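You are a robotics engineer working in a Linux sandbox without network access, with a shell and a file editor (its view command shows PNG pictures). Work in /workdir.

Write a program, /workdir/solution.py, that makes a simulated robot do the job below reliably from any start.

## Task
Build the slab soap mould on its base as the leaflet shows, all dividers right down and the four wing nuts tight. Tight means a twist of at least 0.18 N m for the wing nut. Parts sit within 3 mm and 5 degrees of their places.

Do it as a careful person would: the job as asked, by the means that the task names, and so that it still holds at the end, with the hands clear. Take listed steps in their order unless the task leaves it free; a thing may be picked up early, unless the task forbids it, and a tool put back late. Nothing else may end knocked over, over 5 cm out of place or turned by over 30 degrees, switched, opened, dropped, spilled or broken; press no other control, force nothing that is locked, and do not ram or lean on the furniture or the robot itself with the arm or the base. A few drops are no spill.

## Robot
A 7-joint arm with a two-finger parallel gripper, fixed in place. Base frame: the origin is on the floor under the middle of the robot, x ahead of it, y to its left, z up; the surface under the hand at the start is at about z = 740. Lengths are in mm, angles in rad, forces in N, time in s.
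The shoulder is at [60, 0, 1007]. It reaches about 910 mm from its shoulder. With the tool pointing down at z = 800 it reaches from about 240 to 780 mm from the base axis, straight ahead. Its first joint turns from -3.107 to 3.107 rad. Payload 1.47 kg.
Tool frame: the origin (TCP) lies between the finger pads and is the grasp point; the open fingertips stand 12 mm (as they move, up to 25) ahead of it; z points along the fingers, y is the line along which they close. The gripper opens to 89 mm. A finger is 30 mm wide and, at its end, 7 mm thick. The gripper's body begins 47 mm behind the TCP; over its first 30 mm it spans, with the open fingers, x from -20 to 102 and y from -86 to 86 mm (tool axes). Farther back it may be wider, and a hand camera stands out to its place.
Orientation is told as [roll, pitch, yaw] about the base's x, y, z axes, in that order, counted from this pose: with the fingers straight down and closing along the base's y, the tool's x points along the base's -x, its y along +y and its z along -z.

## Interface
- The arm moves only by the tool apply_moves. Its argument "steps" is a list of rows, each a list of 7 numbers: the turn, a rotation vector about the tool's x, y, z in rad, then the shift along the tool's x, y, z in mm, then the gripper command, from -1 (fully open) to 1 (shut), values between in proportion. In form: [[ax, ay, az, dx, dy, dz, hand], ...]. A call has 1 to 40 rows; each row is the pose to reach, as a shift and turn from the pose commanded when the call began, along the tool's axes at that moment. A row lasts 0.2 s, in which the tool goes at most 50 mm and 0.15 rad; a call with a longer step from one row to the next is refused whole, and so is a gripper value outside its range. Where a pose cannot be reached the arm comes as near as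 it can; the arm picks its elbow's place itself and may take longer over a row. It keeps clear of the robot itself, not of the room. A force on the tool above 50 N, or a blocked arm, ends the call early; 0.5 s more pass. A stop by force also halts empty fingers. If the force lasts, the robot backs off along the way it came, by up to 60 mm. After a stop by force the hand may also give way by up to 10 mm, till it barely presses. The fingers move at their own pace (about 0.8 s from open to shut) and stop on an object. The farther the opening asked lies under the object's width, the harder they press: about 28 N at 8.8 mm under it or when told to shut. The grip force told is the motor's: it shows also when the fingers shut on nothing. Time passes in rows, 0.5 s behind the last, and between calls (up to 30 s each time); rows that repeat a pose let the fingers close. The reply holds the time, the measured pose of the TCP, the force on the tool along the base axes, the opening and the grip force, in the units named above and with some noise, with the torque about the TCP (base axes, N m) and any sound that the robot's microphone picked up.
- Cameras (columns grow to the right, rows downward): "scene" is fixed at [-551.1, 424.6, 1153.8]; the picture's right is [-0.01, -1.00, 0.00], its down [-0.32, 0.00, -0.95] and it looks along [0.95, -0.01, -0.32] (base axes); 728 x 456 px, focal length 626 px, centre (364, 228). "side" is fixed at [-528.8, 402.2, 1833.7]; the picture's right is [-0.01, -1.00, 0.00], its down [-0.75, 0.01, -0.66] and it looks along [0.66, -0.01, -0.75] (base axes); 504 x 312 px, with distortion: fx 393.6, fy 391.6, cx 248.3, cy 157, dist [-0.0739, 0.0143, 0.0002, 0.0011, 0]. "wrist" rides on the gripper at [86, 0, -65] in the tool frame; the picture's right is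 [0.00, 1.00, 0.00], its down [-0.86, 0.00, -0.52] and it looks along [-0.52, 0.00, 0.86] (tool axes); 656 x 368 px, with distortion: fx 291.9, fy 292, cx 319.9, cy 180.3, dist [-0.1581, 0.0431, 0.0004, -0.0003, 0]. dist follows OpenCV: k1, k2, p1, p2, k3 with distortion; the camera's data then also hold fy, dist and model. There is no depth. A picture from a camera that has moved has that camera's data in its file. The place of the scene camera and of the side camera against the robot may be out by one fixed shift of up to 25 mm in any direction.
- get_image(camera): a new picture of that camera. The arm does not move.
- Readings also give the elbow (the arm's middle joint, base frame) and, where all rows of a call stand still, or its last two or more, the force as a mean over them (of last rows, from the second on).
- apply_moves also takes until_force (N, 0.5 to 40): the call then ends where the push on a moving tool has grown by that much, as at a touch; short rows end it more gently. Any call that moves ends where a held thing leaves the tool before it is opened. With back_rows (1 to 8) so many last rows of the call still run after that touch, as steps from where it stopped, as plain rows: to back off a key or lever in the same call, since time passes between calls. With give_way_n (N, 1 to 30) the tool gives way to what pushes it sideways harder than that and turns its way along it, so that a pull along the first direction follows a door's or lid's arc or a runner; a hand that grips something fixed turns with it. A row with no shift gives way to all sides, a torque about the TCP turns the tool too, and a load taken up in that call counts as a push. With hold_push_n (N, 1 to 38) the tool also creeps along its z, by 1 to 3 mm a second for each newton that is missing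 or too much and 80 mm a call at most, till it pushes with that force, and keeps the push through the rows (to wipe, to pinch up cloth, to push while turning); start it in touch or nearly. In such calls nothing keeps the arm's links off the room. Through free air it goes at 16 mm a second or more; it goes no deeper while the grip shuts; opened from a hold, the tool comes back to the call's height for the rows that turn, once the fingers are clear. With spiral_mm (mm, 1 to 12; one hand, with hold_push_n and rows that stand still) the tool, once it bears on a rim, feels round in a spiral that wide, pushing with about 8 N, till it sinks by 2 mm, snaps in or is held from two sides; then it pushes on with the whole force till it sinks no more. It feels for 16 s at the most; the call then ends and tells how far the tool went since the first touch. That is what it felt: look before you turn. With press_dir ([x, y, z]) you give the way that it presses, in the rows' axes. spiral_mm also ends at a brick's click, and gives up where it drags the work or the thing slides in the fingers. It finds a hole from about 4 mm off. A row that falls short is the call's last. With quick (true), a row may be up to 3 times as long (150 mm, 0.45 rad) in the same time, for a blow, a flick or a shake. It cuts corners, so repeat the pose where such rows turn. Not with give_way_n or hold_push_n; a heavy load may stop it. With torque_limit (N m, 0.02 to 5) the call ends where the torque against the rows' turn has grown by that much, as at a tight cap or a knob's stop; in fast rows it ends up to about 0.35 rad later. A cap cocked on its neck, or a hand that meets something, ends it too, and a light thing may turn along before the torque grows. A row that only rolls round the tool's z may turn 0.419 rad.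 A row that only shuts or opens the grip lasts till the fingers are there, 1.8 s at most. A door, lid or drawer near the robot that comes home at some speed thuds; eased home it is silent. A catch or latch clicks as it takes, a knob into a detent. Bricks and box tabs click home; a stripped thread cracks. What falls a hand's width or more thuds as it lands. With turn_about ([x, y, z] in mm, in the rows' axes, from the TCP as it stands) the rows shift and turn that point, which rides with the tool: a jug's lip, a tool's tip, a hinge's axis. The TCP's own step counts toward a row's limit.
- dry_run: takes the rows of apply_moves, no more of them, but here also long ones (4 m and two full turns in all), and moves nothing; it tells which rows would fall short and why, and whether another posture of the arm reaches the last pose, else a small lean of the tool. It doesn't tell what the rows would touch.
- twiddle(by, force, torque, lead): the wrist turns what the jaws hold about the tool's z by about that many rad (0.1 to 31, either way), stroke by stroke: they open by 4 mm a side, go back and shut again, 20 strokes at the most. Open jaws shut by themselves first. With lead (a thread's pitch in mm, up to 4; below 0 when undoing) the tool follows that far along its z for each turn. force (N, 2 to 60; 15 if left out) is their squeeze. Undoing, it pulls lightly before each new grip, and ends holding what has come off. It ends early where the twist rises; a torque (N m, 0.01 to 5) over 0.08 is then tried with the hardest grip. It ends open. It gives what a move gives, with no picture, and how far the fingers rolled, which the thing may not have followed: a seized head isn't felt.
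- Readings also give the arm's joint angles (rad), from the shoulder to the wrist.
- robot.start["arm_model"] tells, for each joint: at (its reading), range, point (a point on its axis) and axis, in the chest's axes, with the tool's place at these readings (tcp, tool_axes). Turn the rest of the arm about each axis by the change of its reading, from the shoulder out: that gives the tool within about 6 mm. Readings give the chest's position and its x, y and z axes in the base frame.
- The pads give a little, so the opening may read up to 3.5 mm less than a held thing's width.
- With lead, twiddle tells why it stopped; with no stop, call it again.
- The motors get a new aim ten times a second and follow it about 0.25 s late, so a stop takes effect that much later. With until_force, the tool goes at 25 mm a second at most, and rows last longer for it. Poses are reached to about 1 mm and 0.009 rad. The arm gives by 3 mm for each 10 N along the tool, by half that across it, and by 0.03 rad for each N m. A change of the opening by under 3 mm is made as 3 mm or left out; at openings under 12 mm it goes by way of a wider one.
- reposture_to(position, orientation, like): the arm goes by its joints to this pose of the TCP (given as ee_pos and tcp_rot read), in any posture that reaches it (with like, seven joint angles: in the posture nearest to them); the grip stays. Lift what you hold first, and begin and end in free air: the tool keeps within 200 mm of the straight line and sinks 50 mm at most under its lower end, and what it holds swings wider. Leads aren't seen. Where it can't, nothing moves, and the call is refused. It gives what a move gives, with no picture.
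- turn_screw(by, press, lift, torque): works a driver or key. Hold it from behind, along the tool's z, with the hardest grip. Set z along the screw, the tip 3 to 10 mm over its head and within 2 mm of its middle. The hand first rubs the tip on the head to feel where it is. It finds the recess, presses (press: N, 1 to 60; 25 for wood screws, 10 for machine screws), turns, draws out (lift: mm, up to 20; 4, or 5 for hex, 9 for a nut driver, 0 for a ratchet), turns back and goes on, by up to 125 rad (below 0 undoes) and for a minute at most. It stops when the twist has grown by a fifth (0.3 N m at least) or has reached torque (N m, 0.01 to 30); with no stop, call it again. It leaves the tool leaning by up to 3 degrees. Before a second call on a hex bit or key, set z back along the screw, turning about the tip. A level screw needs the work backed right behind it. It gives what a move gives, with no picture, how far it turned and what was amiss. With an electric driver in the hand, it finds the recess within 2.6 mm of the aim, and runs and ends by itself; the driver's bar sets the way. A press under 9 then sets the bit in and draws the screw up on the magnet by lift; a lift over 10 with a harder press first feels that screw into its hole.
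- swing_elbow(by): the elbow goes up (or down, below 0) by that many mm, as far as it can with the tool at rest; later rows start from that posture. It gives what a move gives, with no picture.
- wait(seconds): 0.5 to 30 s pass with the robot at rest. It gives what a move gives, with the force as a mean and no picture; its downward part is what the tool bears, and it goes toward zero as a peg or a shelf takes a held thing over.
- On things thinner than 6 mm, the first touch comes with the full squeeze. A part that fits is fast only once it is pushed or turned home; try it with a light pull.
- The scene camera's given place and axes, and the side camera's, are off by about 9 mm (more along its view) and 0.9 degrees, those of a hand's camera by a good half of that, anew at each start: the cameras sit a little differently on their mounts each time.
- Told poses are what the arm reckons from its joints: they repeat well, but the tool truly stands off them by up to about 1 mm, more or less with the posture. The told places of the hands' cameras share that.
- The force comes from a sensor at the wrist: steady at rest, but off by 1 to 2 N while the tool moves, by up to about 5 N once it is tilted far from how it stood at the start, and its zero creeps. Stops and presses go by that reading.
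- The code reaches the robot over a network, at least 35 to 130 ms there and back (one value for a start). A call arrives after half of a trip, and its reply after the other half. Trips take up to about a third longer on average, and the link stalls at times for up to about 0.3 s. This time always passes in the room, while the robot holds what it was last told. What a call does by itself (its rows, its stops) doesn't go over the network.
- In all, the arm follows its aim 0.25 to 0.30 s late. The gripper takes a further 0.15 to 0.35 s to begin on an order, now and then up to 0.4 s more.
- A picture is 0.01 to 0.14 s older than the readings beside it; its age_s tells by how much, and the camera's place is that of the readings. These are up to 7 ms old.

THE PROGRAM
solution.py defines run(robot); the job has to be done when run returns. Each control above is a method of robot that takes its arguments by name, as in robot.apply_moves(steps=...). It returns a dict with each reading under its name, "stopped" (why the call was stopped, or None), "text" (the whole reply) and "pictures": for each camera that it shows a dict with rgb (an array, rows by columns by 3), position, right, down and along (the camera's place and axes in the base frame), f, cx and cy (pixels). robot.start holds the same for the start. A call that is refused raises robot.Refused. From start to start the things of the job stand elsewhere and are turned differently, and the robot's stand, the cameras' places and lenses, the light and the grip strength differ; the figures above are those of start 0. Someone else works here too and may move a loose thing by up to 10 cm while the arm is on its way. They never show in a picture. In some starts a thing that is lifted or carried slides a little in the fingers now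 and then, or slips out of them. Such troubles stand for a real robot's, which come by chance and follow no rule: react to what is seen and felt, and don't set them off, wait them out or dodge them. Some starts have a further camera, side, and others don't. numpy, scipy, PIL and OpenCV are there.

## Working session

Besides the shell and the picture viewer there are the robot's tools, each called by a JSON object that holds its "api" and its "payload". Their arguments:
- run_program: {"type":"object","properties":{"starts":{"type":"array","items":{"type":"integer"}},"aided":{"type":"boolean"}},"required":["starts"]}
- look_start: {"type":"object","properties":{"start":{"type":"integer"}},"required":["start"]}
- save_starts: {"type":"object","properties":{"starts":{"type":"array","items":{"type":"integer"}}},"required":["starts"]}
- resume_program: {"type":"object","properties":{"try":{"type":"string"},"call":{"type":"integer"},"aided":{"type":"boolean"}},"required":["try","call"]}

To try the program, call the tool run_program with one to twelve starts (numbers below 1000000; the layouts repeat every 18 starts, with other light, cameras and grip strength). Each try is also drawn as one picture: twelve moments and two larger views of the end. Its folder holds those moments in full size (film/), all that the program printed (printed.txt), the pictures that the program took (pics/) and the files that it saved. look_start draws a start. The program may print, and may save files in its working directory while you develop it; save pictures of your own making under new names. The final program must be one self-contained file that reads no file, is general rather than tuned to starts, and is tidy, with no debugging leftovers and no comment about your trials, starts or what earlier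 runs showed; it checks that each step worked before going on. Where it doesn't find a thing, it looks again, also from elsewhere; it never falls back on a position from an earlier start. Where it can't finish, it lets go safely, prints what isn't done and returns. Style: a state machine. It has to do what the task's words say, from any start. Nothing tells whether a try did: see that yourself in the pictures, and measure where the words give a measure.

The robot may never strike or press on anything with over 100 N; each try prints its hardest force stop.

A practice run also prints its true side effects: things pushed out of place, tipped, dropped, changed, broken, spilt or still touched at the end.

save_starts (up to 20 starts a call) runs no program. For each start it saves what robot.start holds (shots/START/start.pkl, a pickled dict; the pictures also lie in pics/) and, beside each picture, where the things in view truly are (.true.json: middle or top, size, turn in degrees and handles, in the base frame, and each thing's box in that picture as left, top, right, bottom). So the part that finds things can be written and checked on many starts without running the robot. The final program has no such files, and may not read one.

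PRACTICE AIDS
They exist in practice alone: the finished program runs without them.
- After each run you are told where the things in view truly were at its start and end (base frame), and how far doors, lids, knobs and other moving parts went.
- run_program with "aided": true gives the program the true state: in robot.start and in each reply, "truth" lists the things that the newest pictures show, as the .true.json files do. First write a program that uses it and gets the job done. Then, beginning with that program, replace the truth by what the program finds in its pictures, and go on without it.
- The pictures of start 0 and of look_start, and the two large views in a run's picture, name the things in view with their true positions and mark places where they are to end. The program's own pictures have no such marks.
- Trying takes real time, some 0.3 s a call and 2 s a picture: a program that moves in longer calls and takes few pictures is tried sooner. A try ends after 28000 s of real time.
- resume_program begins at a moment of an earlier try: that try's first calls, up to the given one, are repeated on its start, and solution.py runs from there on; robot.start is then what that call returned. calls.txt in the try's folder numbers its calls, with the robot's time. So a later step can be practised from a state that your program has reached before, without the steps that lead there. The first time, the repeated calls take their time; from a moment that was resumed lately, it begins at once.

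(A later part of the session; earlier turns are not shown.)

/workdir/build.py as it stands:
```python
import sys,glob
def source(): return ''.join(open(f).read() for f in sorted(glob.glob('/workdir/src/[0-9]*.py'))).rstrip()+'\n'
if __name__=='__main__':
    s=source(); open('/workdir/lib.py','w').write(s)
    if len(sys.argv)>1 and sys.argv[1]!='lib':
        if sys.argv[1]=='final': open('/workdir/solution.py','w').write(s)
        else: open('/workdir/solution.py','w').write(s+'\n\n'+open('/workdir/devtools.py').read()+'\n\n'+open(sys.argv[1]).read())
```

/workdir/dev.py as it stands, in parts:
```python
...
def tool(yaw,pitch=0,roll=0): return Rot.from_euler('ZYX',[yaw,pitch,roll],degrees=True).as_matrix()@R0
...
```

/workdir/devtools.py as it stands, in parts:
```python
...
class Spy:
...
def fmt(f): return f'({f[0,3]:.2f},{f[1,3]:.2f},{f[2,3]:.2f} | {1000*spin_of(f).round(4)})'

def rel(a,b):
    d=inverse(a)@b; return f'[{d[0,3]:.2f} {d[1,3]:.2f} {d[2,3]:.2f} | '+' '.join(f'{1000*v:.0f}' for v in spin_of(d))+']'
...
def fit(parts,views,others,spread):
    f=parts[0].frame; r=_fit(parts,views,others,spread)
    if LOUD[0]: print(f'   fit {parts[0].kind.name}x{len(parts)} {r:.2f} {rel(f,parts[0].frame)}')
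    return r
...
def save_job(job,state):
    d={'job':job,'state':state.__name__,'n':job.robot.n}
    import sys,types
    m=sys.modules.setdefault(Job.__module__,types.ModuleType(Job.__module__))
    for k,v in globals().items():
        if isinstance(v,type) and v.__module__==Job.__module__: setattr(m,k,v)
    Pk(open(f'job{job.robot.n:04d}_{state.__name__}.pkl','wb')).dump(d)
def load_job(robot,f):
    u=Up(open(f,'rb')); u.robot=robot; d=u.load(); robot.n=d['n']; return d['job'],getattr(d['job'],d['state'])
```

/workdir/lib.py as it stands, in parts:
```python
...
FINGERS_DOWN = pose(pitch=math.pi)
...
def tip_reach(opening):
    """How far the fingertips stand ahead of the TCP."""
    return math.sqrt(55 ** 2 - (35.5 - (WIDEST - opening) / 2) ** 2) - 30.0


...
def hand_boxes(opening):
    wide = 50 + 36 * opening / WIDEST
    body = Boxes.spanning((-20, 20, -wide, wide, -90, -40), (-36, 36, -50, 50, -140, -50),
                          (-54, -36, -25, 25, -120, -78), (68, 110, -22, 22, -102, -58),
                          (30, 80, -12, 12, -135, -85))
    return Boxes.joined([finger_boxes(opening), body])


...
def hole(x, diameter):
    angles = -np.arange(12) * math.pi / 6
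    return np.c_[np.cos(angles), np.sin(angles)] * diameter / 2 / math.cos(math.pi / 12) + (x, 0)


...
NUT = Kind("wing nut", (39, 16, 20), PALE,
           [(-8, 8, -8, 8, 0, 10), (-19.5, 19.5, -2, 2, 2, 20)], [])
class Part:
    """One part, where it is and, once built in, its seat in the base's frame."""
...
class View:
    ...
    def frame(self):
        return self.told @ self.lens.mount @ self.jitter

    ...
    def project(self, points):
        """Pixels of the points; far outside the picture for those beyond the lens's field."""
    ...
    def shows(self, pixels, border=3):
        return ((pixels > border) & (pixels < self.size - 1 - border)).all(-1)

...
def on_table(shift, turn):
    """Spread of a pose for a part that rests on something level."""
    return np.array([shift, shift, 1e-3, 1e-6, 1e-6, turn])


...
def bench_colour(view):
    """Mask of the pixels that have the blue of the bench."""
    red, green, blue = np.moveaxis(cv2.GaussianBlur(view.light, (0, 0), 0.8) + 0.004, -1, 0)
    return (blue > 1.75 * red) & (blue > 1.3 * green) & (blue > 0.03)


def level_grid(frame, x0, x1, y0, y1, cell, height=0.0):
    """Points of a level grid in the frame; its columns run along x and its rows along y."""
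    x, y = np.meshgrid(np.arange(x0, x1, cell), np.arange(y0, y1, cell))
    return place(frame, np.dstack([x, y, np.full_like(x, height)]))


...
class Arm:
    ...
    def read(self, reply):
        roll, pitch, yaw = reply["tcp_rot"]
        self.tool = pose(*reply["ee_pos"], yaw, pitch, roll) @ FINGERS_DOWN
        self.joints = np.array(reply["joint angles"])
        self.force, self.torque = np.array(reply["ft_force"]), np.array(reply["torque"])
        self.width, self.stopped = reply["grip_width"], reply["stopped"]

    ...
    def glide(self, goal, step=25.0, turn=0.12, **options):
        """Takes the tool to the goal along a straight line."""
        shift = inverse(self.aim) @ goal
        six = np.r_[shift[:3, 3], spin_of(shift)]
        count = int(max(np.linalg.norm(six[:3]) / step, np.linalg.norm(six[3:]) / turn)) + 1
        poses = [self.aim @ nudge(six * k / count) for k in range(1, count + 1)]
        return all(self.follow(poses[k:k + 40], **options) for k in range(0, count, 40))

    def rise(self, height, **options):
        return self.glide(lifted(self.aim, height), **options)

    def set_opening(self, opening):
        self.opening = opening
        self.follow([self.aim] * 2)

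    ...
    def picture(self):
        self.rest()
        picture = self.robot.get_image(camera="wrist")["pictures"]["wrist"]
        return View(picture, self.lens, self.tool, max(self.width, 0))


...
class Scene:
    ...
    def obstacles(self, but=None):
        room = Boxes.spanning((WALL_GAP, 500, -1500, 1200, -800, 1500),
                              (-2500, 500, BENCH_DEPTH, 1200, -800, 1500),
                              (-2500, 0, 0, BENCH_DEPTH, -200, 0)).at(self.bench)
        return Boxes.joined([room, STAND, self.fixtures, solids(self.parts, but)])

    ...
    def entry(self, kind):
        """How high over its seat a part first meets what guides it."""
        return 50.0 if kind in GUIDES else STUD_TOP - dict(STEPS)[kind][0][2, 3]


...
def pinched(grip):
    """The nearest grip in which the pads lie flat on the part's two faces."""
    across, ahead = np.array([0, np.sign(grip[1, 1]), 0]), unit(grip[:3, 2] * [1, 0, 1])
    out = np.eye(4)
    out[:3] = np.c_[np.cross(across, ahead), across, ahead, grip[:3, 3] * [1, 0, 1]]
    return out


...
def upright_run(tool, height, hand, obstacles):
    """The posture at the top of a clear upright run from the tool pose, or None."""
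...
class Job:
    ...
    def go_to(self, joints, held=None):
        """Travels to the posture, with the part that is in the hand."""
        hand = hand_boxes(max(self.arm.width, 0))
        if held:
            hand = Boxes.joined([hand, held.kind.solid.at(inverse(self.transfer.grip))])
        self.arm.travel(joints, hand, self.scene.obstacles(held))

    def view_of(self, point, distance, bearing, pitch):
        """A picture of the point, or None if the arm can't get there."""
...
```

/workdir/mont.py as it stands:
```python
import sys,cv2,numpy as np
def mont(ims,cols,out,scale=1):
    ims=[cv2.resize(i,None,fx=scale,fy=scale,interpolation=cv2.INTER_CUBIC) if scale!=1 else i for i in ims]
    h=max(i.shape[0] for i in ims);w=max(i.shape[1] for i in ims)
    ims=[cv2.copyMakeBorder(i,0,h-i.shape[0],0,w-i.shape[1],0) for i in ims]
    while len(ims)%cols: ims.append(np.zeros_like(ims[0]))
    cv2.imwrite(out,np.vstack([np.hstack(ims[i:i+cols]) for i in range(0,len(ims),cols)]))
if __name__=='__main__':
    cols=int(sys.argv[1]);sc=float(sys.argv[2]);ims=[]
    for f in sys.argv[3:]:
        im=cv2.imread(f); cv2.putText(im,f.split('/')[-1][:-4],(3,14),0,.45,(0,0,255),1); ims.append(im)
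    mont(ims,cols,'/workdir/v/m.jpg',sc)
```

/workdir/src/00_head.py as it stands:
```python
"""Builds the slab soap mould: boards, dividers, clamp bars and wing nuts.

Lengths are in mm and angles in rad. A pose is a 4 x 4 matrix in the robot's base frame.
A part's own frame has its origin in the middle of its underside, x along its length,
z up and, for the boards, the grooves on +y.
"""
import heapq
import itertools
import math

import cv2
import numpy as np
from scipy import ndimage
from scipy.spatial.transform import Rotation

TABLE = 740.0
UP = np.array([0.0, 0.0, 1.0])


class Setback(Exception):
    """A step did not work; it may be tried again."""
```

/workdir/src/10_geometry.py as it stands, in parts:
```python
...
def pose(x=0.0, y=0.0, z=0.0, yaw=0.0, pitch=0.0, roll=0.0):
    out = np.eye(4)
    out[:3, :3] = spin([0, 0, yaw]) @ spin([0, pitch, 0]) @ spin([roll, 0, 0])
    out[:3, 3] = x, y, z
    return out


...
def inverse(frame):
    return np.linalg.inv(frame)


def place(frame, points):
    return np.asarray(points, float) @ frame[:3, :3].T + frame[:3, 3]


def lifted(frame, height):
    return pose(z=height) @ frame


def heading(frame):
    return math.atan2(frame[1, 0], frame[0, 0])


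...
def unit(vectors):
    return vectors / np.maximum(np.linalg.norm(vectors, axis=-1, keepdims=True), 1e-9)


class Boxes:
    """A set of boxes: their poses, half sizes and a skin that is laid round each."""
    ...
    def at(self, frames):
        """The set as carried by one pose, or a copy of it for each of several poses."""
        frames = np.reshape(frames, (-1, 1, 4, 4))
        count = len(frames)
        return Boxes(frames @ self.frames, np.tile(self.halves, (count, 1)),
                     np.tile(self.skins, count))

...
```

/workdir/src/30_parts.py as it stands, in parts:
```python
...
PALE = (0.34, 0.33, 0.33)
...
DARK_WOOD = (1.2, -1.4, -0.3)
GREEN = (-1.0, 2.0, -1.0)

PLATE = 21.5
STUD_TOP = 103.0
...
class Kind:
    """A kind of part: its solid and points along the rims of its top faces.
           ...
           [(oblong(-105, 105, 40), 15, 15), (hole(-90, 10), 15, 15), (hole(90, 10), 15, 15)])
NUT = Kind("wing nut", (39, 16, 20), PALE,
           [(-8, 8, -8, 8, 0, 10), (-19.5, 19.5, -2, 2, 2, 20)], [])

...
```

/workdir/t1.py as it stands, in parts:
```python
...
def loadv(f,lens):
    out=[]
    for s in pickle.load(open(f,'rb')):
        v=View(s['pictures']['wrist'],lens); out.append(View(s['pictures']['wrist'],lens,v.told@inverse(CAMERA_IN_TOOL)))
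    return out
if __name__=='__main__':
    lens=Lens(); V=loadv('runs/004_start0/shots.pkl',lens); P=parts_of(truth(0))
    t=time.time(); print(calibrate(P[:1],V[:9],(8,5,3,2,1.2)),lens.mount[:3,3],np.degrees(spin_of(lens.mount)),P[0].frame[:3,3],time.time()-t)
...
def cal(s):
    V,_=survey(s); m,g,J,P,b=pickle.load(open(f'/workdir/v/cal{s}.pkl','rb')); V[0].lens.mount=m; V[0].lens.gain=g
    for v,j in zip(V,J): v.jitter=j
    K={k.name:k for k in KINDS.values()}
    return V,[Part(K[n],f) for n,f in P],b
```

View /workdir/v/n.jpg

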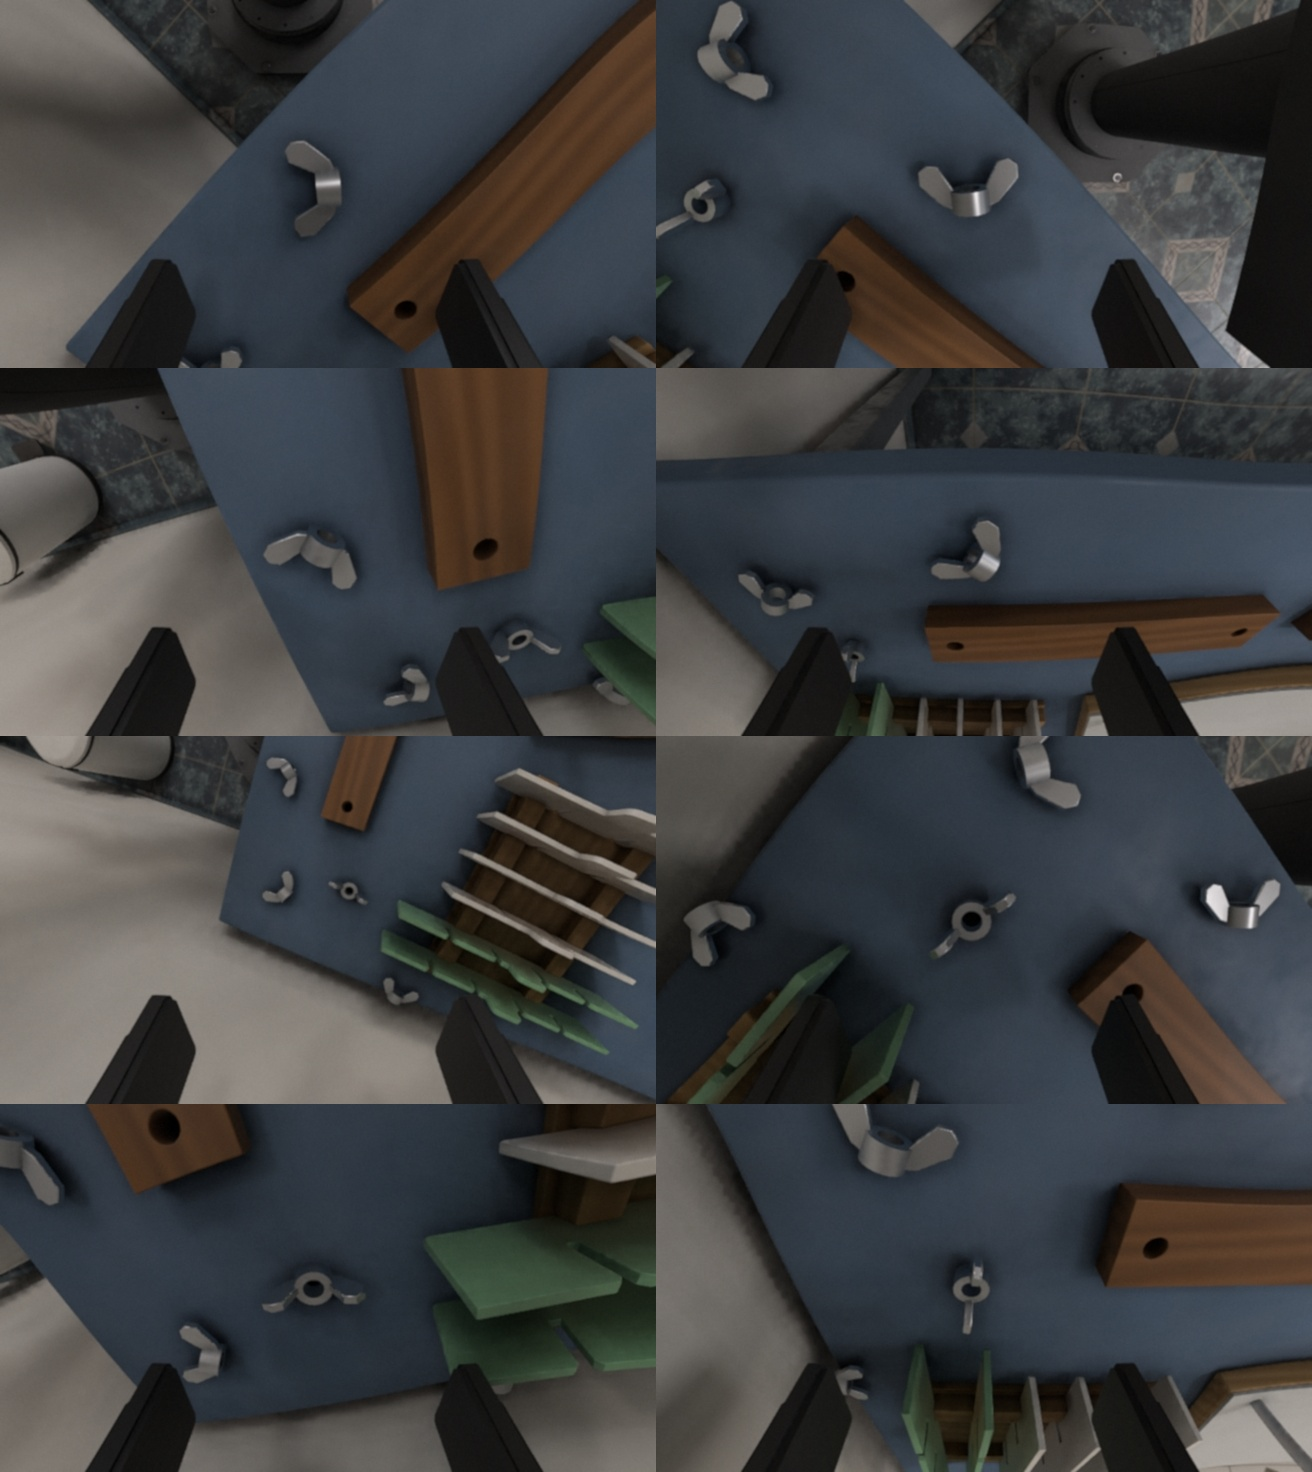

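```bash
cd /workdir; cat > src/55_nuts.py <<'E'
# ---------------------------------------------------------------- finding the nuts

WING = [(7, 9), (11.5, 18.7), (15.7, 19.8), (19.5, 16.5), (19.5, 12), (11.5, 3.5), (7.5, 1.5)]
NUT_PIECES = [np.array([(side * x, y, z) for x, z in WING for y in (-2, 2)]) for side in (-1, 1)]
NUT_PIECES.append(np.array([(x, y, z) for x, y in hole(0, 15.4) for z in (0, 10)]))
# How a nut rests on the bench: on its foot, or on its side.
UPRIGHT = np.eye(4)
LYING = pose(0, 10, 8, roll=math.pi / 2)


def greyness(view):
    """For each pixel, from 0 for the bench's blue to 1 for bare metal."""
    red, green, blue = np.moveaxis(cv2.GaussianBlur(view.light, (0, 0), 0.6) + 0.003, -1, 0)
    bench = np.median((red / blue)[bench_colour(view)])
    grey = np.clip(1.7 * (red / blue - bench) / (1 - bench) - 0.2, 0, 1)
    return np.where((red > 1.6 * blue) | (green > 1.35 * np.maximum(red, blue)), np.nan, grey)


def fit_nut(view, point, bench):
    """The nut that best explains the picture round a point, and how well it does (0 to 1)."""
    cell, half = 0.4, 48.0
    window = bench @ pose(*place(inverse(bench), point)[:2])
    grid = level_grid(window, -half, half, -half, half, cell)
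    seen = view.at(greyness(view), grid)
    x, y, _ = np.moveaxis(place(inverse(bench), grid), -1, 0)
    known = np.isfinite(seen) & (x < -3) & (y > 2)
    evidence = np.float32(np.where(known, seen - 0.4, 0))
    eye = place(inverse(window), view.eye)

    def outline(rest, x, y, yaw):
        mask = np.zeros(evidence.shape, np.uint8)
        for piece in NUT_PIECES:
            way = place(pose(x, y, 0, yaw) @ rest, piece) - eye
            shadow = (eye[:2] - way[:, :2] * eye[2] / way[:, 2:] + half) / cell
            cv2.fillConvexPoly(mask, cv2.convexHull(np.int32(16 * shadow)), 255, cv2.LINE_AA, 4)
        return np.float32(mask) / 255

    found, shift = [], int(18 / cell)
    for rest, span in ((UPRIGHT, math.pi), (LYING, 2 * math.pi)):
        starts = []
        for yaw in np.arange(0, span, 0.21):
            template = outline(rest, 0, 0, yaw)[shift:-shift, shift:-shift]
            _, best, _, spot = cv2.minMaxLoc(cv2.matchTemplate(evidence, template, cv2.TM_CCORR))
            starts.append((best, *((np.array(spot) - shift) * cell), yaw))
        start = np.array(max(starts)[1:])
        simplex = np.vstack([start, start + np.diag([1, 1, 0.08])])
        result = optimize.minimize(lambda guess, rest: -(outline(rest, *guess) * evidence).sum(),
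                                   start, (rest,), "Nelder-Mead",
                                   options={"initial_simplex": simplex, "xatol": 0.01, "fatol": 1})
        found.append((result.fun, rest, result.x))
    _, rest, (x, y, yaw) = min(found, key=lambda entry: entry[0])
    model = outline(rest, x, y, yaw)
    near = known & (cv2.distanceTransform(np.uint8(model < 0.5), cv2.DIST_L2, 3) < 5 / cell)
    overlap = np.minimum(model, seen)[near].sum() / (np.maximum(model, seen)[near].sum() + 200)
    return Part(NUT, window @ pose(x, y, 0, yaw) @ rest), float(overlap)


def is_upright(nut):
    return nut.frame[2, 2] > 0.9


E
sed -i 's/from scipy import ndimage/from scipy import ndimage, optimize/' src/00_head.py; python3 build.py lib
cat >> t1.py <<'E'
def draw_nut(v,n,k=4,r=45):
    c=v.project(place(n.frame,[0,0,10])); x0,y0=int(c[0])-r,int(c[1])-r
    im=cv2.warpAffine(np.ascontiguousarray(v.rgb[...,::-1]),np.float32([[k,0,-x0*k+(k-1)/2],[0,k,-y0*k+(k-1)/2]]),(2*r*k,2*r*k),flags=cv2.INTER_CUBIC)
    im=np.uint8(np.clip(im*1.5,0,255))
    for pc in NUT_PIECES:
        p=(v.project(place(n.frame,pc))-[x0,y0])*k+(k-1)/2; cv2.polylines(im,[cv2.convexHull(np.int32(p*16))],True,(0,0,255),1,cv2.LINE_AA,4)
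    return im
def sheet(ims,cols):
    ims=list(ims)
    while len(ims)%cols: ims.append(ims[0]*0)
    cv2.imwrite('/workdir/v/m.jpg',np.vstack([np.hstack(ims[i:i+cols]) for i in range(0,len(ims),cols)]))
E
cat > t8.py <<'E'
from t1 import *
V0,P,b=cal(0); V=loadv('runs/004_start0/shots.pkl',V0[0].lens)[22:30]
ims=[]
for c in ([378,73],[472,20],[500,82],place(b,[-5,215,0])[:2]):
    for i,v in enumerate(V):
        if not v.shows(v.project(np.r_[c,748]),25): continue
        t=time.time(); n,q=fit_nut(v,np.r_[c,740]+[5,-4,0],b); m=place(n.frame,[0,0,10])
        print(i,is_upright(n),m.round(1),np.degrees(heading(n.frame)).round(1),round(q,2),round(time.time()-t,2),'dist',np.linalg.norm(v.eye-m).round(),'off',np.degrees(np.arccos(unit(v.eye-m)[2])).round())
        im=draw_nut(v,n,3,40); cv2.putText(im,f'{i} {q:.2f}',(3,15),0,.5,(0,255,255)); ims.append(im)
sheet(ims,6)
E
python3 t8.py
```

```text
0 False [378.8  72.6 748. ] 5.7 0.88 0.24 dist 117.0 off 13.0
1 False [378.2  73.2 748. ] 5.3 0.81 0.22 dist 116.0 off 13.0
2 False [378.7  71.8 748. ] 6.0 0.76 0.23 dist 117.0 off 33.0
3 False [379.7  74.5 748. ] 5.4 0.76 0.22 dist 128.0 off 43.0
4 False [377.7  72.3 748. ] 5.3 0.83 0.21 dist 287.0 off 21.0
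5 False [376.4  73.3 748. ] 3.6 0.76 0.23 dist 170.0 off 47.0
1 False [473.6  18.8 748. ] -73.7 0.73 0.22 dist 151.0 off 42.0
2 False [474.1  17.6 748. ] -71.0 0.79 0.22 dist 195.0 off 60.0
3 False [475.   19.8 748. ] -71.7 0.67 0.23 dist 183.0 off 60.0
4 False [472.2  18.9 748. ] -72.0 0.83 0.21 dist 292.0 off 24.0
5 False [471.5  18.5 748. ] -75.0 0.8 0.22 dist 125.0 off 22.0
6 False [471.6  16.1 748. ] -76.1 0.81 0.21 dist 157.0 off 50.0
7 False [472.5  19.3 748. ] -73.0 0.79 0.22 dist 100.0 off 20.0
1 True [505.8  83.1 750. ] 34.8 0.56 0.22 dist 174.0 off 50.0
2 False [502.2  67.9 748. ] 98.7 0.64 0.22 dist 193.0 off 60.0
3 False [517.4  82.4 748. ] -171.5 0.54 0.21 dist 231.0 off 66.0
4 True [500.4  80.5 750. ] 36.9 0.75 0.21 dist 274.0 off 14.0
5 True [500.1  82.1 750. ] 37.7 0.68 0.21 dist 117.0 off 13.0
6 True [500.6  80.  750. ] 38.6 0.48 0.22 dist 118.0 off 33.0
7 True [501.5  83.1 750. ] 38.6 0.65 0.21 dist 128.0 off 44.0
2 False [606.   85.7 748. ] -36.2 0.11 0.22 dist 280.0 off 70.0
3 True [601.8  82.3 750. ] 123.4 0.0 0.2 dist 307.0 off 73.0
4 False [616.9  85.5 748. ] -142.3 0.68 0.17 dist 314.0 off 31.0
5 False [619.1  85.7 748. ] -144.5 0.7 0.15 dist 169.0 off 47.0
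6 False [623.7 105.8 748. ] 148.4 0.08 0.16 dist 187.0 off 57.0
7 False [620.8  87.6 748. ] -145.2 0.7 0.15 dist 216.0 off 64.0
```

View /workdir/v/m.jpg

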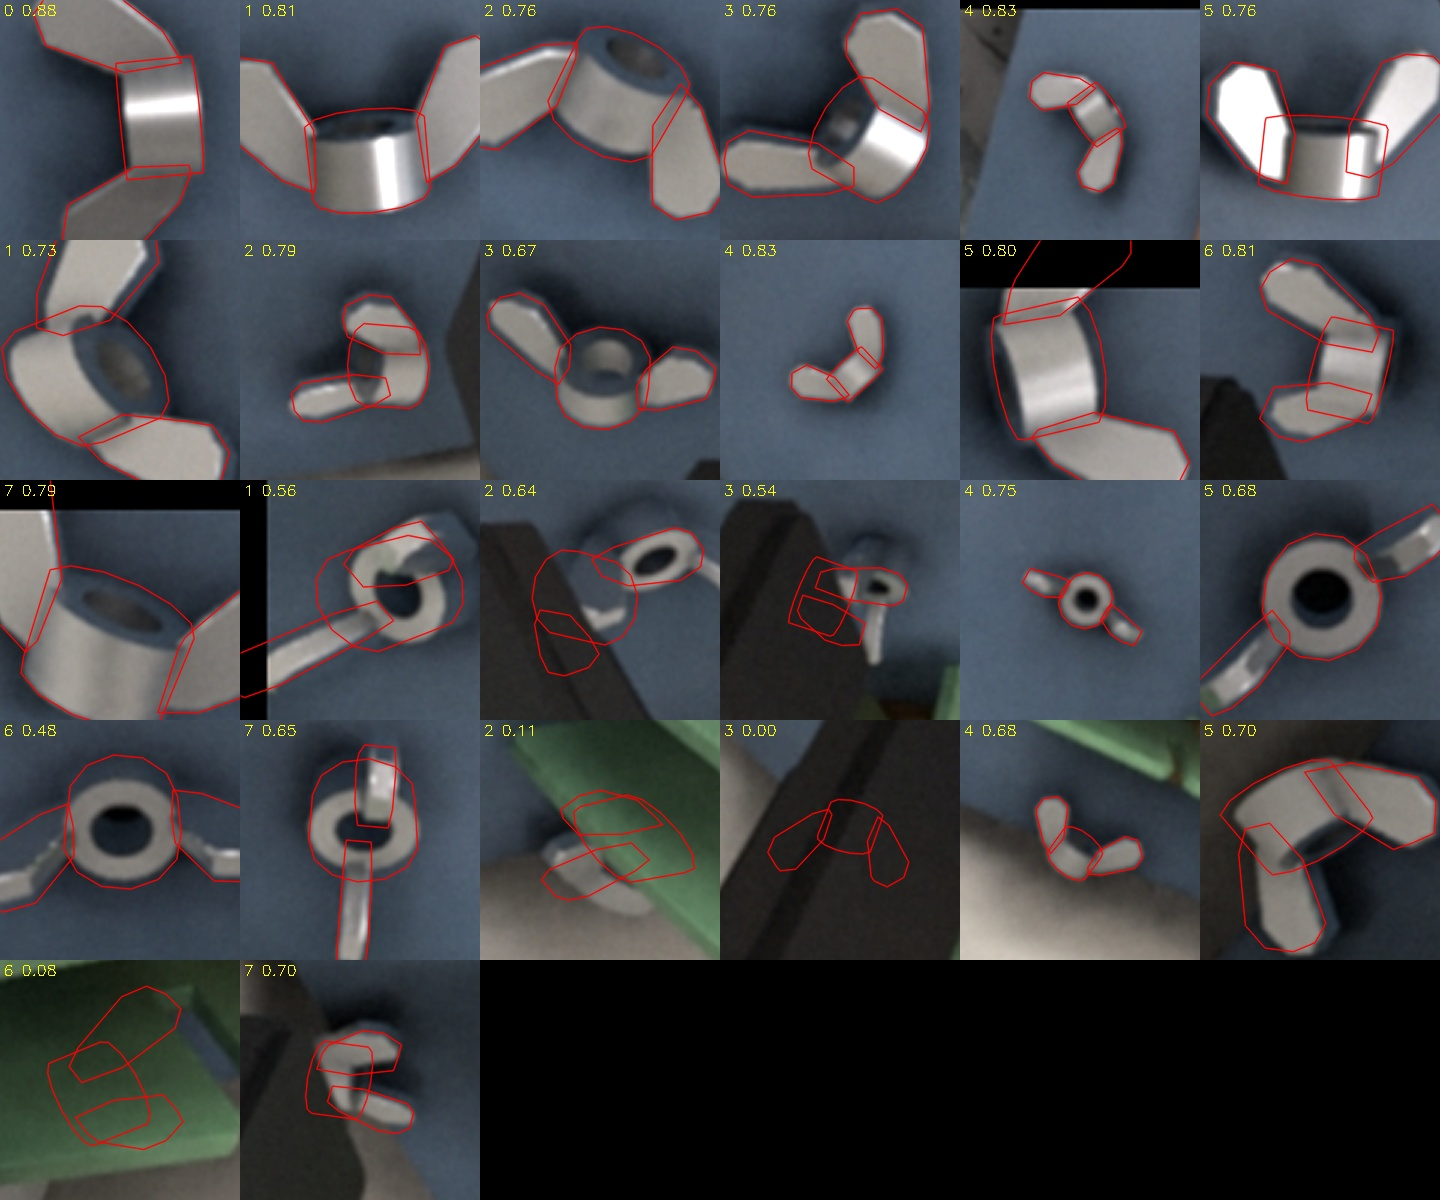

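```bash
cd /workdir; python3 - <<'E'
s=open('src/30_parts.py').read()
s=s.replace('''NUT = Kind("wing nut", (39, 16, 20), PALE,
           [(-8, 8, -8, 8, 0, 10), (-19.5, 19.5, -2, 2, 2, 20)], [])''','''NUT = Kind("wing nut", (39, 4, 20), STEEL,
           [(-8, 8, -8, 8, 0, 10), (-19.5, -7.5, -2, 2, 2, 20), (7.5, 19.5, -2, 2, 2, 20)],
           [(hole(0, 15.6)[::-1], 10, 0), (hole(0, 8.2), 10, 0)])''')
s=s.replace("GREEN = (-1.0, 2.0, -1.0)\n","GREEN = (-1.0, 2.0, -1.0)\nSTEEL = (1.5, 0.0, -0.5)\n")
open('src/30_parts.py','w').write(s)
E
cat >> devtools.py <<'E'
def nuts(robot): 
    T=robot.r.get_image(camera='scene').get('truth',[]) ; robot.n+=1
    return [(t['centre'],t['yaw'],t['tilt']) for t in T if t['name']=='wing nut']
def keep(v,name): pickle.dump(v.__dict__|{'lens':None,'hand':None},open(name+'.pkl','wb')); cv2.imwrite(name+'.png',v.rgb[...,::-1])
E
cat > x_b.py <<'E'
def run(robot):
    robot=Spy(robot,False); job,_=load_job(robot,'/workdir/runs/013_start0/job0326_choose.pkl'); arm=job.arm; sc=job.scene; LOUD[0]=True
    arm.set_opening(30); h=heading(sc.bench)
    v=job.view_of(np.array([500,82,745.]),165,h+math.pi/2,.54); keep(v,'a')
    nut,q=fit_nut(v,[500,82,740],sc.bench); print(fmt(nut.frame),q); fit([nut],[v],Boxes([],[]),np.array([.7,.7,1e-3,1e-6,1e-6,1e-4]))
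    hand=hand_boxes(16)
    for yaw in (0,math.pi):
        grip=pose(0,0,11,yaw)@FINGERS_DOWN@pose(z=-tip_reach(4)); j=upright_run(nut.frame@grip,40,hand,sc.obstacles())
        if j is not None: break
    arm.set_opening(16); job.go_to(j); v=arm.picture(); keep(v,'b'); fit([nut],[v],Boxes([],[]),np.array([.7,.7,1e-3,1e-6,1e-6,1e-4]))
    robot.verbose=True
    arm.glide(lifted(nut.frame@grip,14)); arm.glide(nut.frame@grip,step=4,until_force=4); arm.set_opening(0)
    grip=pinched(inverse(nut.frame)@arm.tool); print(fmt(grip)); keep(arm.picture(),'c'); arm.rise(40); keep(arm.picture(),'d')
    seat=sc.base.frame@pose(134,-90,STUD_TOP,math.pi/2)
    for yaw in (0,math.pi):
        top=seat@pose(yaw=yaw)@grip; j=upright_run(lifted(top,30),10,hand,sc.obstacles()); print(j)
    job.go_to(j); v=arm.picture(); keep(v,'e'); fit(sc.mould,[v],Boxes([],[]),on_table(1,.005))
    job.top=sc.base.frame@pose(134,-90,STUD_TOP,math.pi/2+yaw)@grip; job.grip=grip
    arm.glide(lifted(job.top,4)); keep(arm.picture(),'f'); print(rel(job.top,arm.tool)); save_job(job,job.choose)
    arm.glide(lifted(job.top,-8),step=1.5,until_force=4); arm.rest(); print(rel(job.top,arm.tool),arm.force); keep(arm.picture(),'g'); print(nuts(robot)); save_job(job,job.choose)
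E
python3 build.py x_b.py
```

```text
(no output)
```

{"api": "resume_program", "payload": {"try": "013_start0", "call": 326, "aided": true}}

```text
start 0: the program ran to its end; ended at 555 s after 31 calls; force stops 0; side effects: slab nut is still touched; picture: runs/014_start0/film.png
truly, at the start (base frame, mm): mould base middle [361.0, 449.0, 791.0], turned -33.0 degrees; side board middle [170.0, 551.0, 765.0], turned -136.0 degrees; end board middle [138.0, 655.0, 765.0], turned -137.0 degrees; clamp bar middle [183.0, 356.0, 747.0], turned -139.0 degrees; side board middle [129.0, 591.0, 765.0], turned -137.0 degrees; end board middle [110.0, 711.0, 765.0], turned -123.0 degrees; clamp bar middle [366.0, 175.0, 747.0], turned 46.0 degrees; long divider middle [609.0, 194.0, 779.0], turned 42.0 degrees; long divider middle [631.0, 170.0, 779.0], turned 42.0 degrees; cross divider middle [523.0, 289.0, 779.0], turned 42.0 degrees; cross divider middle [545.0, 265.0, 779.0], turned 42.0 degrees; cross divider middle [566.0, 241.0, 779.0], turned 42.0 degrees; cross divider middle [588.0, 217.0, 779.0], turned 42.0 degrees; wing nut middle [378.0, 73.0, 748.0], turned 5.0 degrees; wing nut middle [472.0, 20.0, 748.0], turned -73.0 degrees; wing nut middle [500.0, 82.0, 750.0], turned 37.0 degrees
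truly, at the end (base frame, mm): mould base middle [361.0, 449.0, 791.0], turned -33.0 degrees; side board middle [312.0, 374.0, 787.0], turned -33.0 degrees; end board middle [267.0, 512.0, 787.0], turned -123.0 degrees; clamp bar middle [249.0, 522.0, 819.0], turned -34.0 degrees; side board middle [411.0, 524.0, 787.0], turned 147.0 degrees; end board middle [457.0, 386.0, 787.0], turned 57.0 degrees; clamp bar middle [473.0, 376.0, 819.0], turned 146.0 degrees; long divider middle [377.0, 472.0, 795.0], turned -33.0 degrees; long divider middle [347.0, 427.0, 795.0], turned -33.0 degrees; cross divider middle [417.0, 413.0, 795.0], turned 57.0 degrees; cross divider middle [307.0, 486.0, 795.0], turned 57.0 degrees; cross divider middle [381.0, 437.0, 795.0], turned 57.0 degrees; cross divider middle [344.0, 461.0, 795.0], turned 57.0 degrees; wing nut middle [378.0, 73.0, 748.0], turned 5.0 degrees; wing nut middle [472.0, 20.0, 748.0], turned -73.0 degrees; wing nut middle [422.0, 298.0, 853.0], turned -124.0 degrees
(500.25,81.61,740.00 | [  0.    0.  646.1]) 0.823376476764679
   fit wing nutx1 1.00 [0.16 0.07 -0.00 | -0 0 0]
   fit wing nutx1 0.91 [-0.94 0.04 -0.00 | 0 -0 0]
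#339 apply_ n=2  t=537 (0.3) p=[499.4, 81.1, 789.7] r=[0.002, -0.002, 0.644] F=[-0.1, 0.0, 0.0] M=[-0.01, -0.01, 0.0] w=16.1 0.0 q=[ 0.18  0.23 -0.    2.33  0.    0.58  2.68] joints allow a turn about the tool's z of: [0.349, -6.283]
#340 apply_ n=4 {'until_force': 4} t=538 (0.3) p=[499.4, 81.3, 775.5] r=[0.0, -0.003, 0.644] F=[0.1, 0.4, 0.6] M=[-0.07, 0.02, 0.0] w=16.1 0.0 q=[ 0.18  0.26 -0.    2.34  0.    0.54  2.68] joints allow a turn about the tool's z of: [1.047, -6.283]
#341 apply_ n=2  t=540 (0.5) p=[499.4, 81.3, 775.5] r=[0.0, -0.003, 0.644] F=[-0.1, 0.4, 0.2] M=[-0.07, -0.02, 0.01] w=3.6 25.6 q=[ 0.18  0.26 -0.    2.34  0.    0.54  2.68] joints allow a turn about the tool's z of: [1.047, -6.283]
(-0.09,0.00,35.50 | [   0.  3138.6    0. ])
#344 apply_ n=2  t=542 (0.4) p=[499.4, 81.2, 815.6] r=[0.0, -0.002, 0.644] F=[0.1, 0.1, 0.1] M=[-0.01, 0.02, 0.0] w=3.6 25.5 q=[ 0.19  0.17 -0.    2.32  0.    0.65  2.68] joints allow a turn about the tool's z of: [0.349, -6.283]
[0.69 0.05 0.   2.12 0.   0.96 2.85]
[ 0.69  0.06  0.    2.12 -0.    0.97 -0.29]
#347 repost n=0  t=547 (2.3) p=[422.0, 300.7, 918.6] r=[0.002, -0.002, -2.157] F=[0.3, 0.0, -0.1] M=[0.0, 0.03, 0.0] w=3.6 25.9 q=[ 0.52  0.06  0.18  2.12 -0.01  0.97 -0.28] 
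   fit basex13 0.79 [0.51 -1.13 -0.00 | 0 0 0]
#350 apply_ n=2  t=550 (0.6) p=[421.8, 298.4, 882.7] r=[0.002, -0.002, -2.159] F=[-0.2, 0.2, -0.4] M=[-0.03, -0.03, 0.01] w=3.6 25.7 q=[ 0.52  0.11  0.18  2.17 -0.03  0.87 -0.27] joints allow a turn about the tool's z of: [3.316, -2.793]
[-0.57 -0.29 -4.26 | 0 1 3]
#353 apply_ n=9 {'until_force': 4} t=553 (1.5) p=[422.0, 298.5, 878.5] r=[0.0, -0.003, -2.159] F=[-0.1, 0.1, 0.9] M=[-0.05, 0.02, 0.0] w=3.6 25.8 q=[ 0.52  0.11  0.18  2.18 -0.03  0.86 -0.27] joints allow a turn about the tool's z of: [3.316, -2.793] stopped in row 5: the force on the tool changed by as much as was asked; the commanded pose now lies on the row's line, as far along as the tool got
[-0.28 0.12 0.04 | 0 -0 3] [-0.2  0.3  0.3]
[([378.0, 73.0, 748.0], 5.0, 90), ([472.0, 20.0, 748.0], -73.0, 90), ([422.0, 298.0, 853.0], -124.0, 0)]
```

```bash
cd /workdir; ls runs/014_start0; python3 mont.py 2 1 runs/014_start0/{b,c,d,e,f,g}.png
```

```text
a.pkl
a.png
b.pkl
b.png
c.pkl
c.png
calls.txt
d.pkl
d.png
e.pkl
e.png
f.pkl
f.png
film
film.png
g.pkl
g.png
job0352_choose.pkl
job0357_choose.pkl
pics
printed.txt
solution.py
```

View /workdir/v/m.jpg

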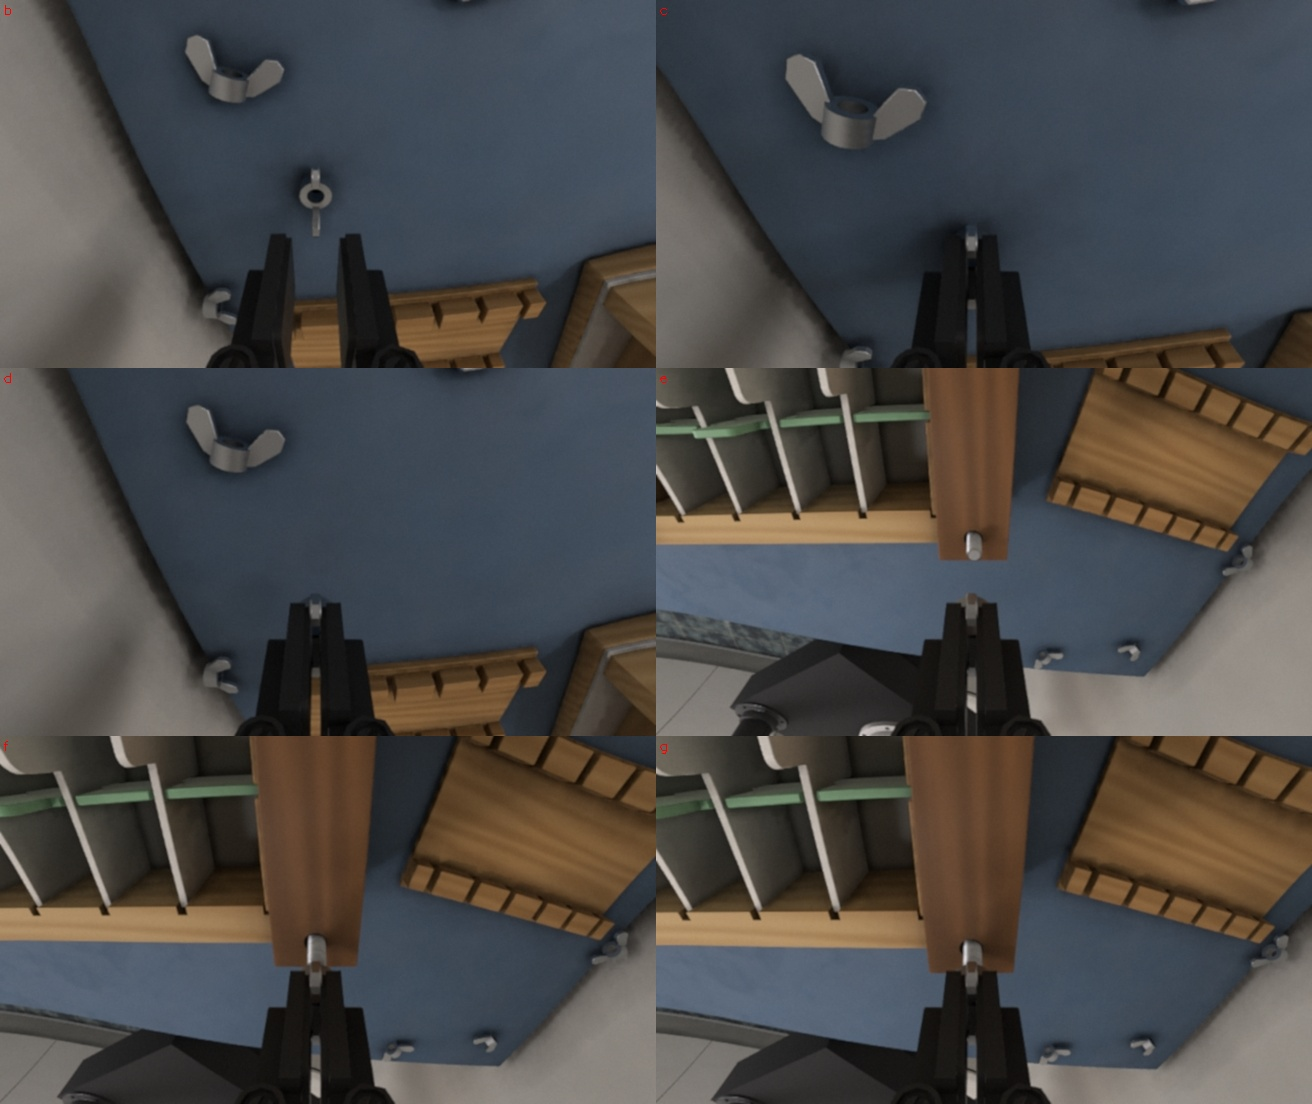

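```bash
cd /workdir; cat > x_b.py <<'E'
def run(robot):
    robot=Spy(robot,False); job,_=load_job(robot,'/workdir/runs/014_start0/job0357_choose.pkl'); arm=job.arm; sc=job.scene; LOUD[0]=True
    def st(tag): arm.rest(); print(tag,robot.n,rel(job.top,arm.tool),arm.force,arm.torque,arm.width,arm.stopped)
    robot.verbose=True
    def turn(a,dz=0,**o): return arm.glide(arm.aim@pose(z=dz,yaw=a),turn=.14,**o)
    turn(0,0,hold_push_n=4); arm.aim=arm.tool.copy(); st('push')
    for k in range(3):
        turn(1.0,0,hold_push_n=4); arm.aim=arm.tool.copy(); st('turn')
    save_job(job,job.choose)
    a=arm.aim; arm.glide(lifted(a,3),step=1,until_force=4); st('pull'); print(nuts(robot)); keep(arm.picture(),'a')
E
python3 build.py x_b.py
```

```text
(no output)
```

{"api": "resume_program", "payload": {"try": "014_start0", "call": 357, "aided": true}}

```text
start 0: the program ran to its end; ended at 571 s after 13 calls; force stops 0; side effects: slab nut is still touched; picture: runs/015_start0/film.png
truly, at the start (base frame, mm): mould base middle [361.0, 449.0, 791.0], turned -33.0 degrees; side board middle [170.0, 551.0, 765.0], turned -136.0 degrees; end board middle [138.0, 655.0, 765.0], turned -137.0 degrees; clamp bar middle [183.0, 356.0, 747.0], turned -139.0 degrees; side board middle [129.0, 591.0, 765.0], turned -137.0 degrees; end board middle [110.0, 711.0, 765.0], turned -123.0 degrees; clamp bar middle [366.0, 175.0, 747.0], turned 46.0 degrees; long divider middle [609.0, 194.0, 779.0], turned 42.0 degrees; long divider middle [631.0, 170.0, 779.0], turned 42.0 degrees; cross divider middle [523.0, 289.0, 779.0], turned 42.0 degrees; cross divider middle [545.0, 265.0, 779.0], turned 42.0 degrees; cross divider middle [566.0, 241.0, 779.0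], turned 42.0 degrees; cross divider middle [588.0, 217.0, 779.0], turned 42.0 degrees; wing nut middle [378.0, 73.0, 748.0], turned 5.0 degrees; wing nut middle [472.0, 20.0, 748.0], turned -73.0 degrees; wing nut middle [500.0, 82.0, 750.0], turned 37.0 degrees
truly, at the end (base frame, mm): mould base middle [361.0, 448.0, 791.0], turned -34.0 degrees; side board middle [311.0, 373.0, 787.0], turned -34.0 degrees; end board middle [266.0, 512.0, 787.0], turned -123.0 degrees; clamp bar middle [249.0, 523.0, 819.0], turned -34.0 degrees; side board middle [411.0, 524.0, 787.0], turned 146.0 degrees; end board middle [457.0, 386.0, 787.0], turned 56.0 degrees; clamp bar middle [472.0, 375.0, 819.0], turned 146.0 degrees; long divider middle [376.0, 471.0, 795.0], turned -34.0 degrees; long divider middle [347.0, 426.0, 795.0], turned -34.0 degrees; cross divider middle [417.0, 413.0, 795.0], turned 57.0 degrees; cross divider middle [307.0, 486.0, 795.0], turned 57.0 degrees; cross divider middle [380.0, 437.0, 795.0], turned 56.0 degrees; cross divider middle [344.0, 461.0, 795.0], turned 56.0 degrees; wing nut middle [378.0, 73.0, 748.0], turned 5.0 degrees; wing nut middle [472.0, 20.0, 748.0], turned -73.0 degrees; wing nut middle [422.0, 299.0, 844.0], turned 65.0 degrees
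#358 apply_ n=1 {'hold_push_n': 4} t=556 (1.3) p=[422.0, 298.8, 878.6] r=[0.002, -0.002, -2.159] F=[-0.3, 0.1, 2.5] M=[-0.05, 0.01, 0.0] w=3.6 25.4 q=[ 0.52  0.11  0.18  2.18 -0.03  0.86 -0.27] joints allow a turn about the tool's z of: [3.316, -2.793]
push 359 [-0.09 -0.13 -0.06 | -2 1 3] [0.  0.2 2.6] [-0.02 -0.02  0.01] 3.6 None
#360 apply_ n=8 {'hold_push_n': 4} t=560 (4.0) p=[423.0, 299.2, 873.6] r=[-0.002, 0.002, 3.122] F=[2.9, 1.6, 1.3] M=[0.02, -0.06, 0.02] w=3.6 25.6 q=[ 0.57  0.12  0.12  2.18 -0.02  0.84  0.72] joints allow a turn about the tool's z of: [2.269, -3.84]
turn 361 [0.79 0.63 5.24 | 3 4 1005] [2.8 1.5 0.8] [ 0.03 -0.09  0.01] 3.6 None
#362 apply_ n=8 {'hold_push_n': 4} t=563 (4.8) p=[422.5, 298.8, 869.9] r=[0.003, -0.002, 2.124] F=[0.5, 0.8, 3.2] M=[-0.01, -0.01, 0.03] w=3.6 25.3 q=[ 0.62  0.13  0.07  2.18 -0.01  0.83  1.71] joints allow a turn about the tool's z of: [1.396, -4.887]
turn 363 [0.21 0.29 8.64 | 3 -2 2003] [0.1 0.8 3.3] [-0.01 -0.06  0.04] 3.6 None
#364 apply_ n=8 {'hold_push_n': 4} t=566 (3.7) p=[422.0, 298.7, 869.8] r=[0.0, 0.0, 1.126] F=[0.1, 1.3, 3.7] M=[-0.07, -0.01, 0.03] w=3.6 25.5 q=[ 0.68  0.13  0.01  2.19 -0.    0.83  2.71] joints allow a turn about the tool's z of: [0.349, -5.76]
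turn 365 [-0.14 -0.07 8.74 | 5 0 3003] [0.2 1.2 3.6] [-0.02 -0.03  0.03] 3.6 None
#366 apply_ n=4 {'until_force': 4} t=569 (2.6) p=[422.1, 298.7, 869.8] r=[0.0, 0.0, 1.126] F=[0.5, 1.4, 0.5] M=[-0.05, -0.04, -0.01] w=3.6 25.2 q=[ 0.68  0.13  0.01  2.19 -0.    0.83  2.71] joints allow a turn about the tool's z of: [0.349, -5.76] stopped in row 4: the force on the tool changed by as much as was asked; the commanded pose now lies on the row's line, as far along as the tool got
pull 367 [-0.09 0.01 8.74 | 5 0 3001] [0.4 0.7 0.6] [-0.04  0.03 -0.02] 3.6 None
[([378.0, 73.0, 748.0], 5.0, 90), ([472.0, 20.0, 748.0], -73.0, 90), ([422.0, 299.0, 844.0], 65.0, 0)]
```

```bash
cd /workdir; cat > x_b.py <<'E'
def run(robot):
    robot=Spy(robot,False); job,_=load_job(robot,'/workdir/runs/015_start0/job0365_choose.pkl'); arm=job.arm; sc=job.scene; LOUD[0]=True
    def st(tag): arm.rest(); print(tag,robot.n,rel(job.top,arm.tool),arm.force,arm.torque,arm.width,arm.stopped,nuts(robot)[-1:])
    robot.verbose=True
    arm.read(robot.twiddle(by=6.28,force=15,torque=.3,lead=1.25)); st('tw'); print(robot.last['text'][-300:])
    arm.read(robot.twiddle(by=12.6,force=15,torque=.3,lead=1.25)); st('tw')
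    arm.read(robot.twiddle(by=31,force=15,torque=.3,lead=1.25)); st('tw')
E
python3 build.py x_b.py
```

```text
(no output)
```

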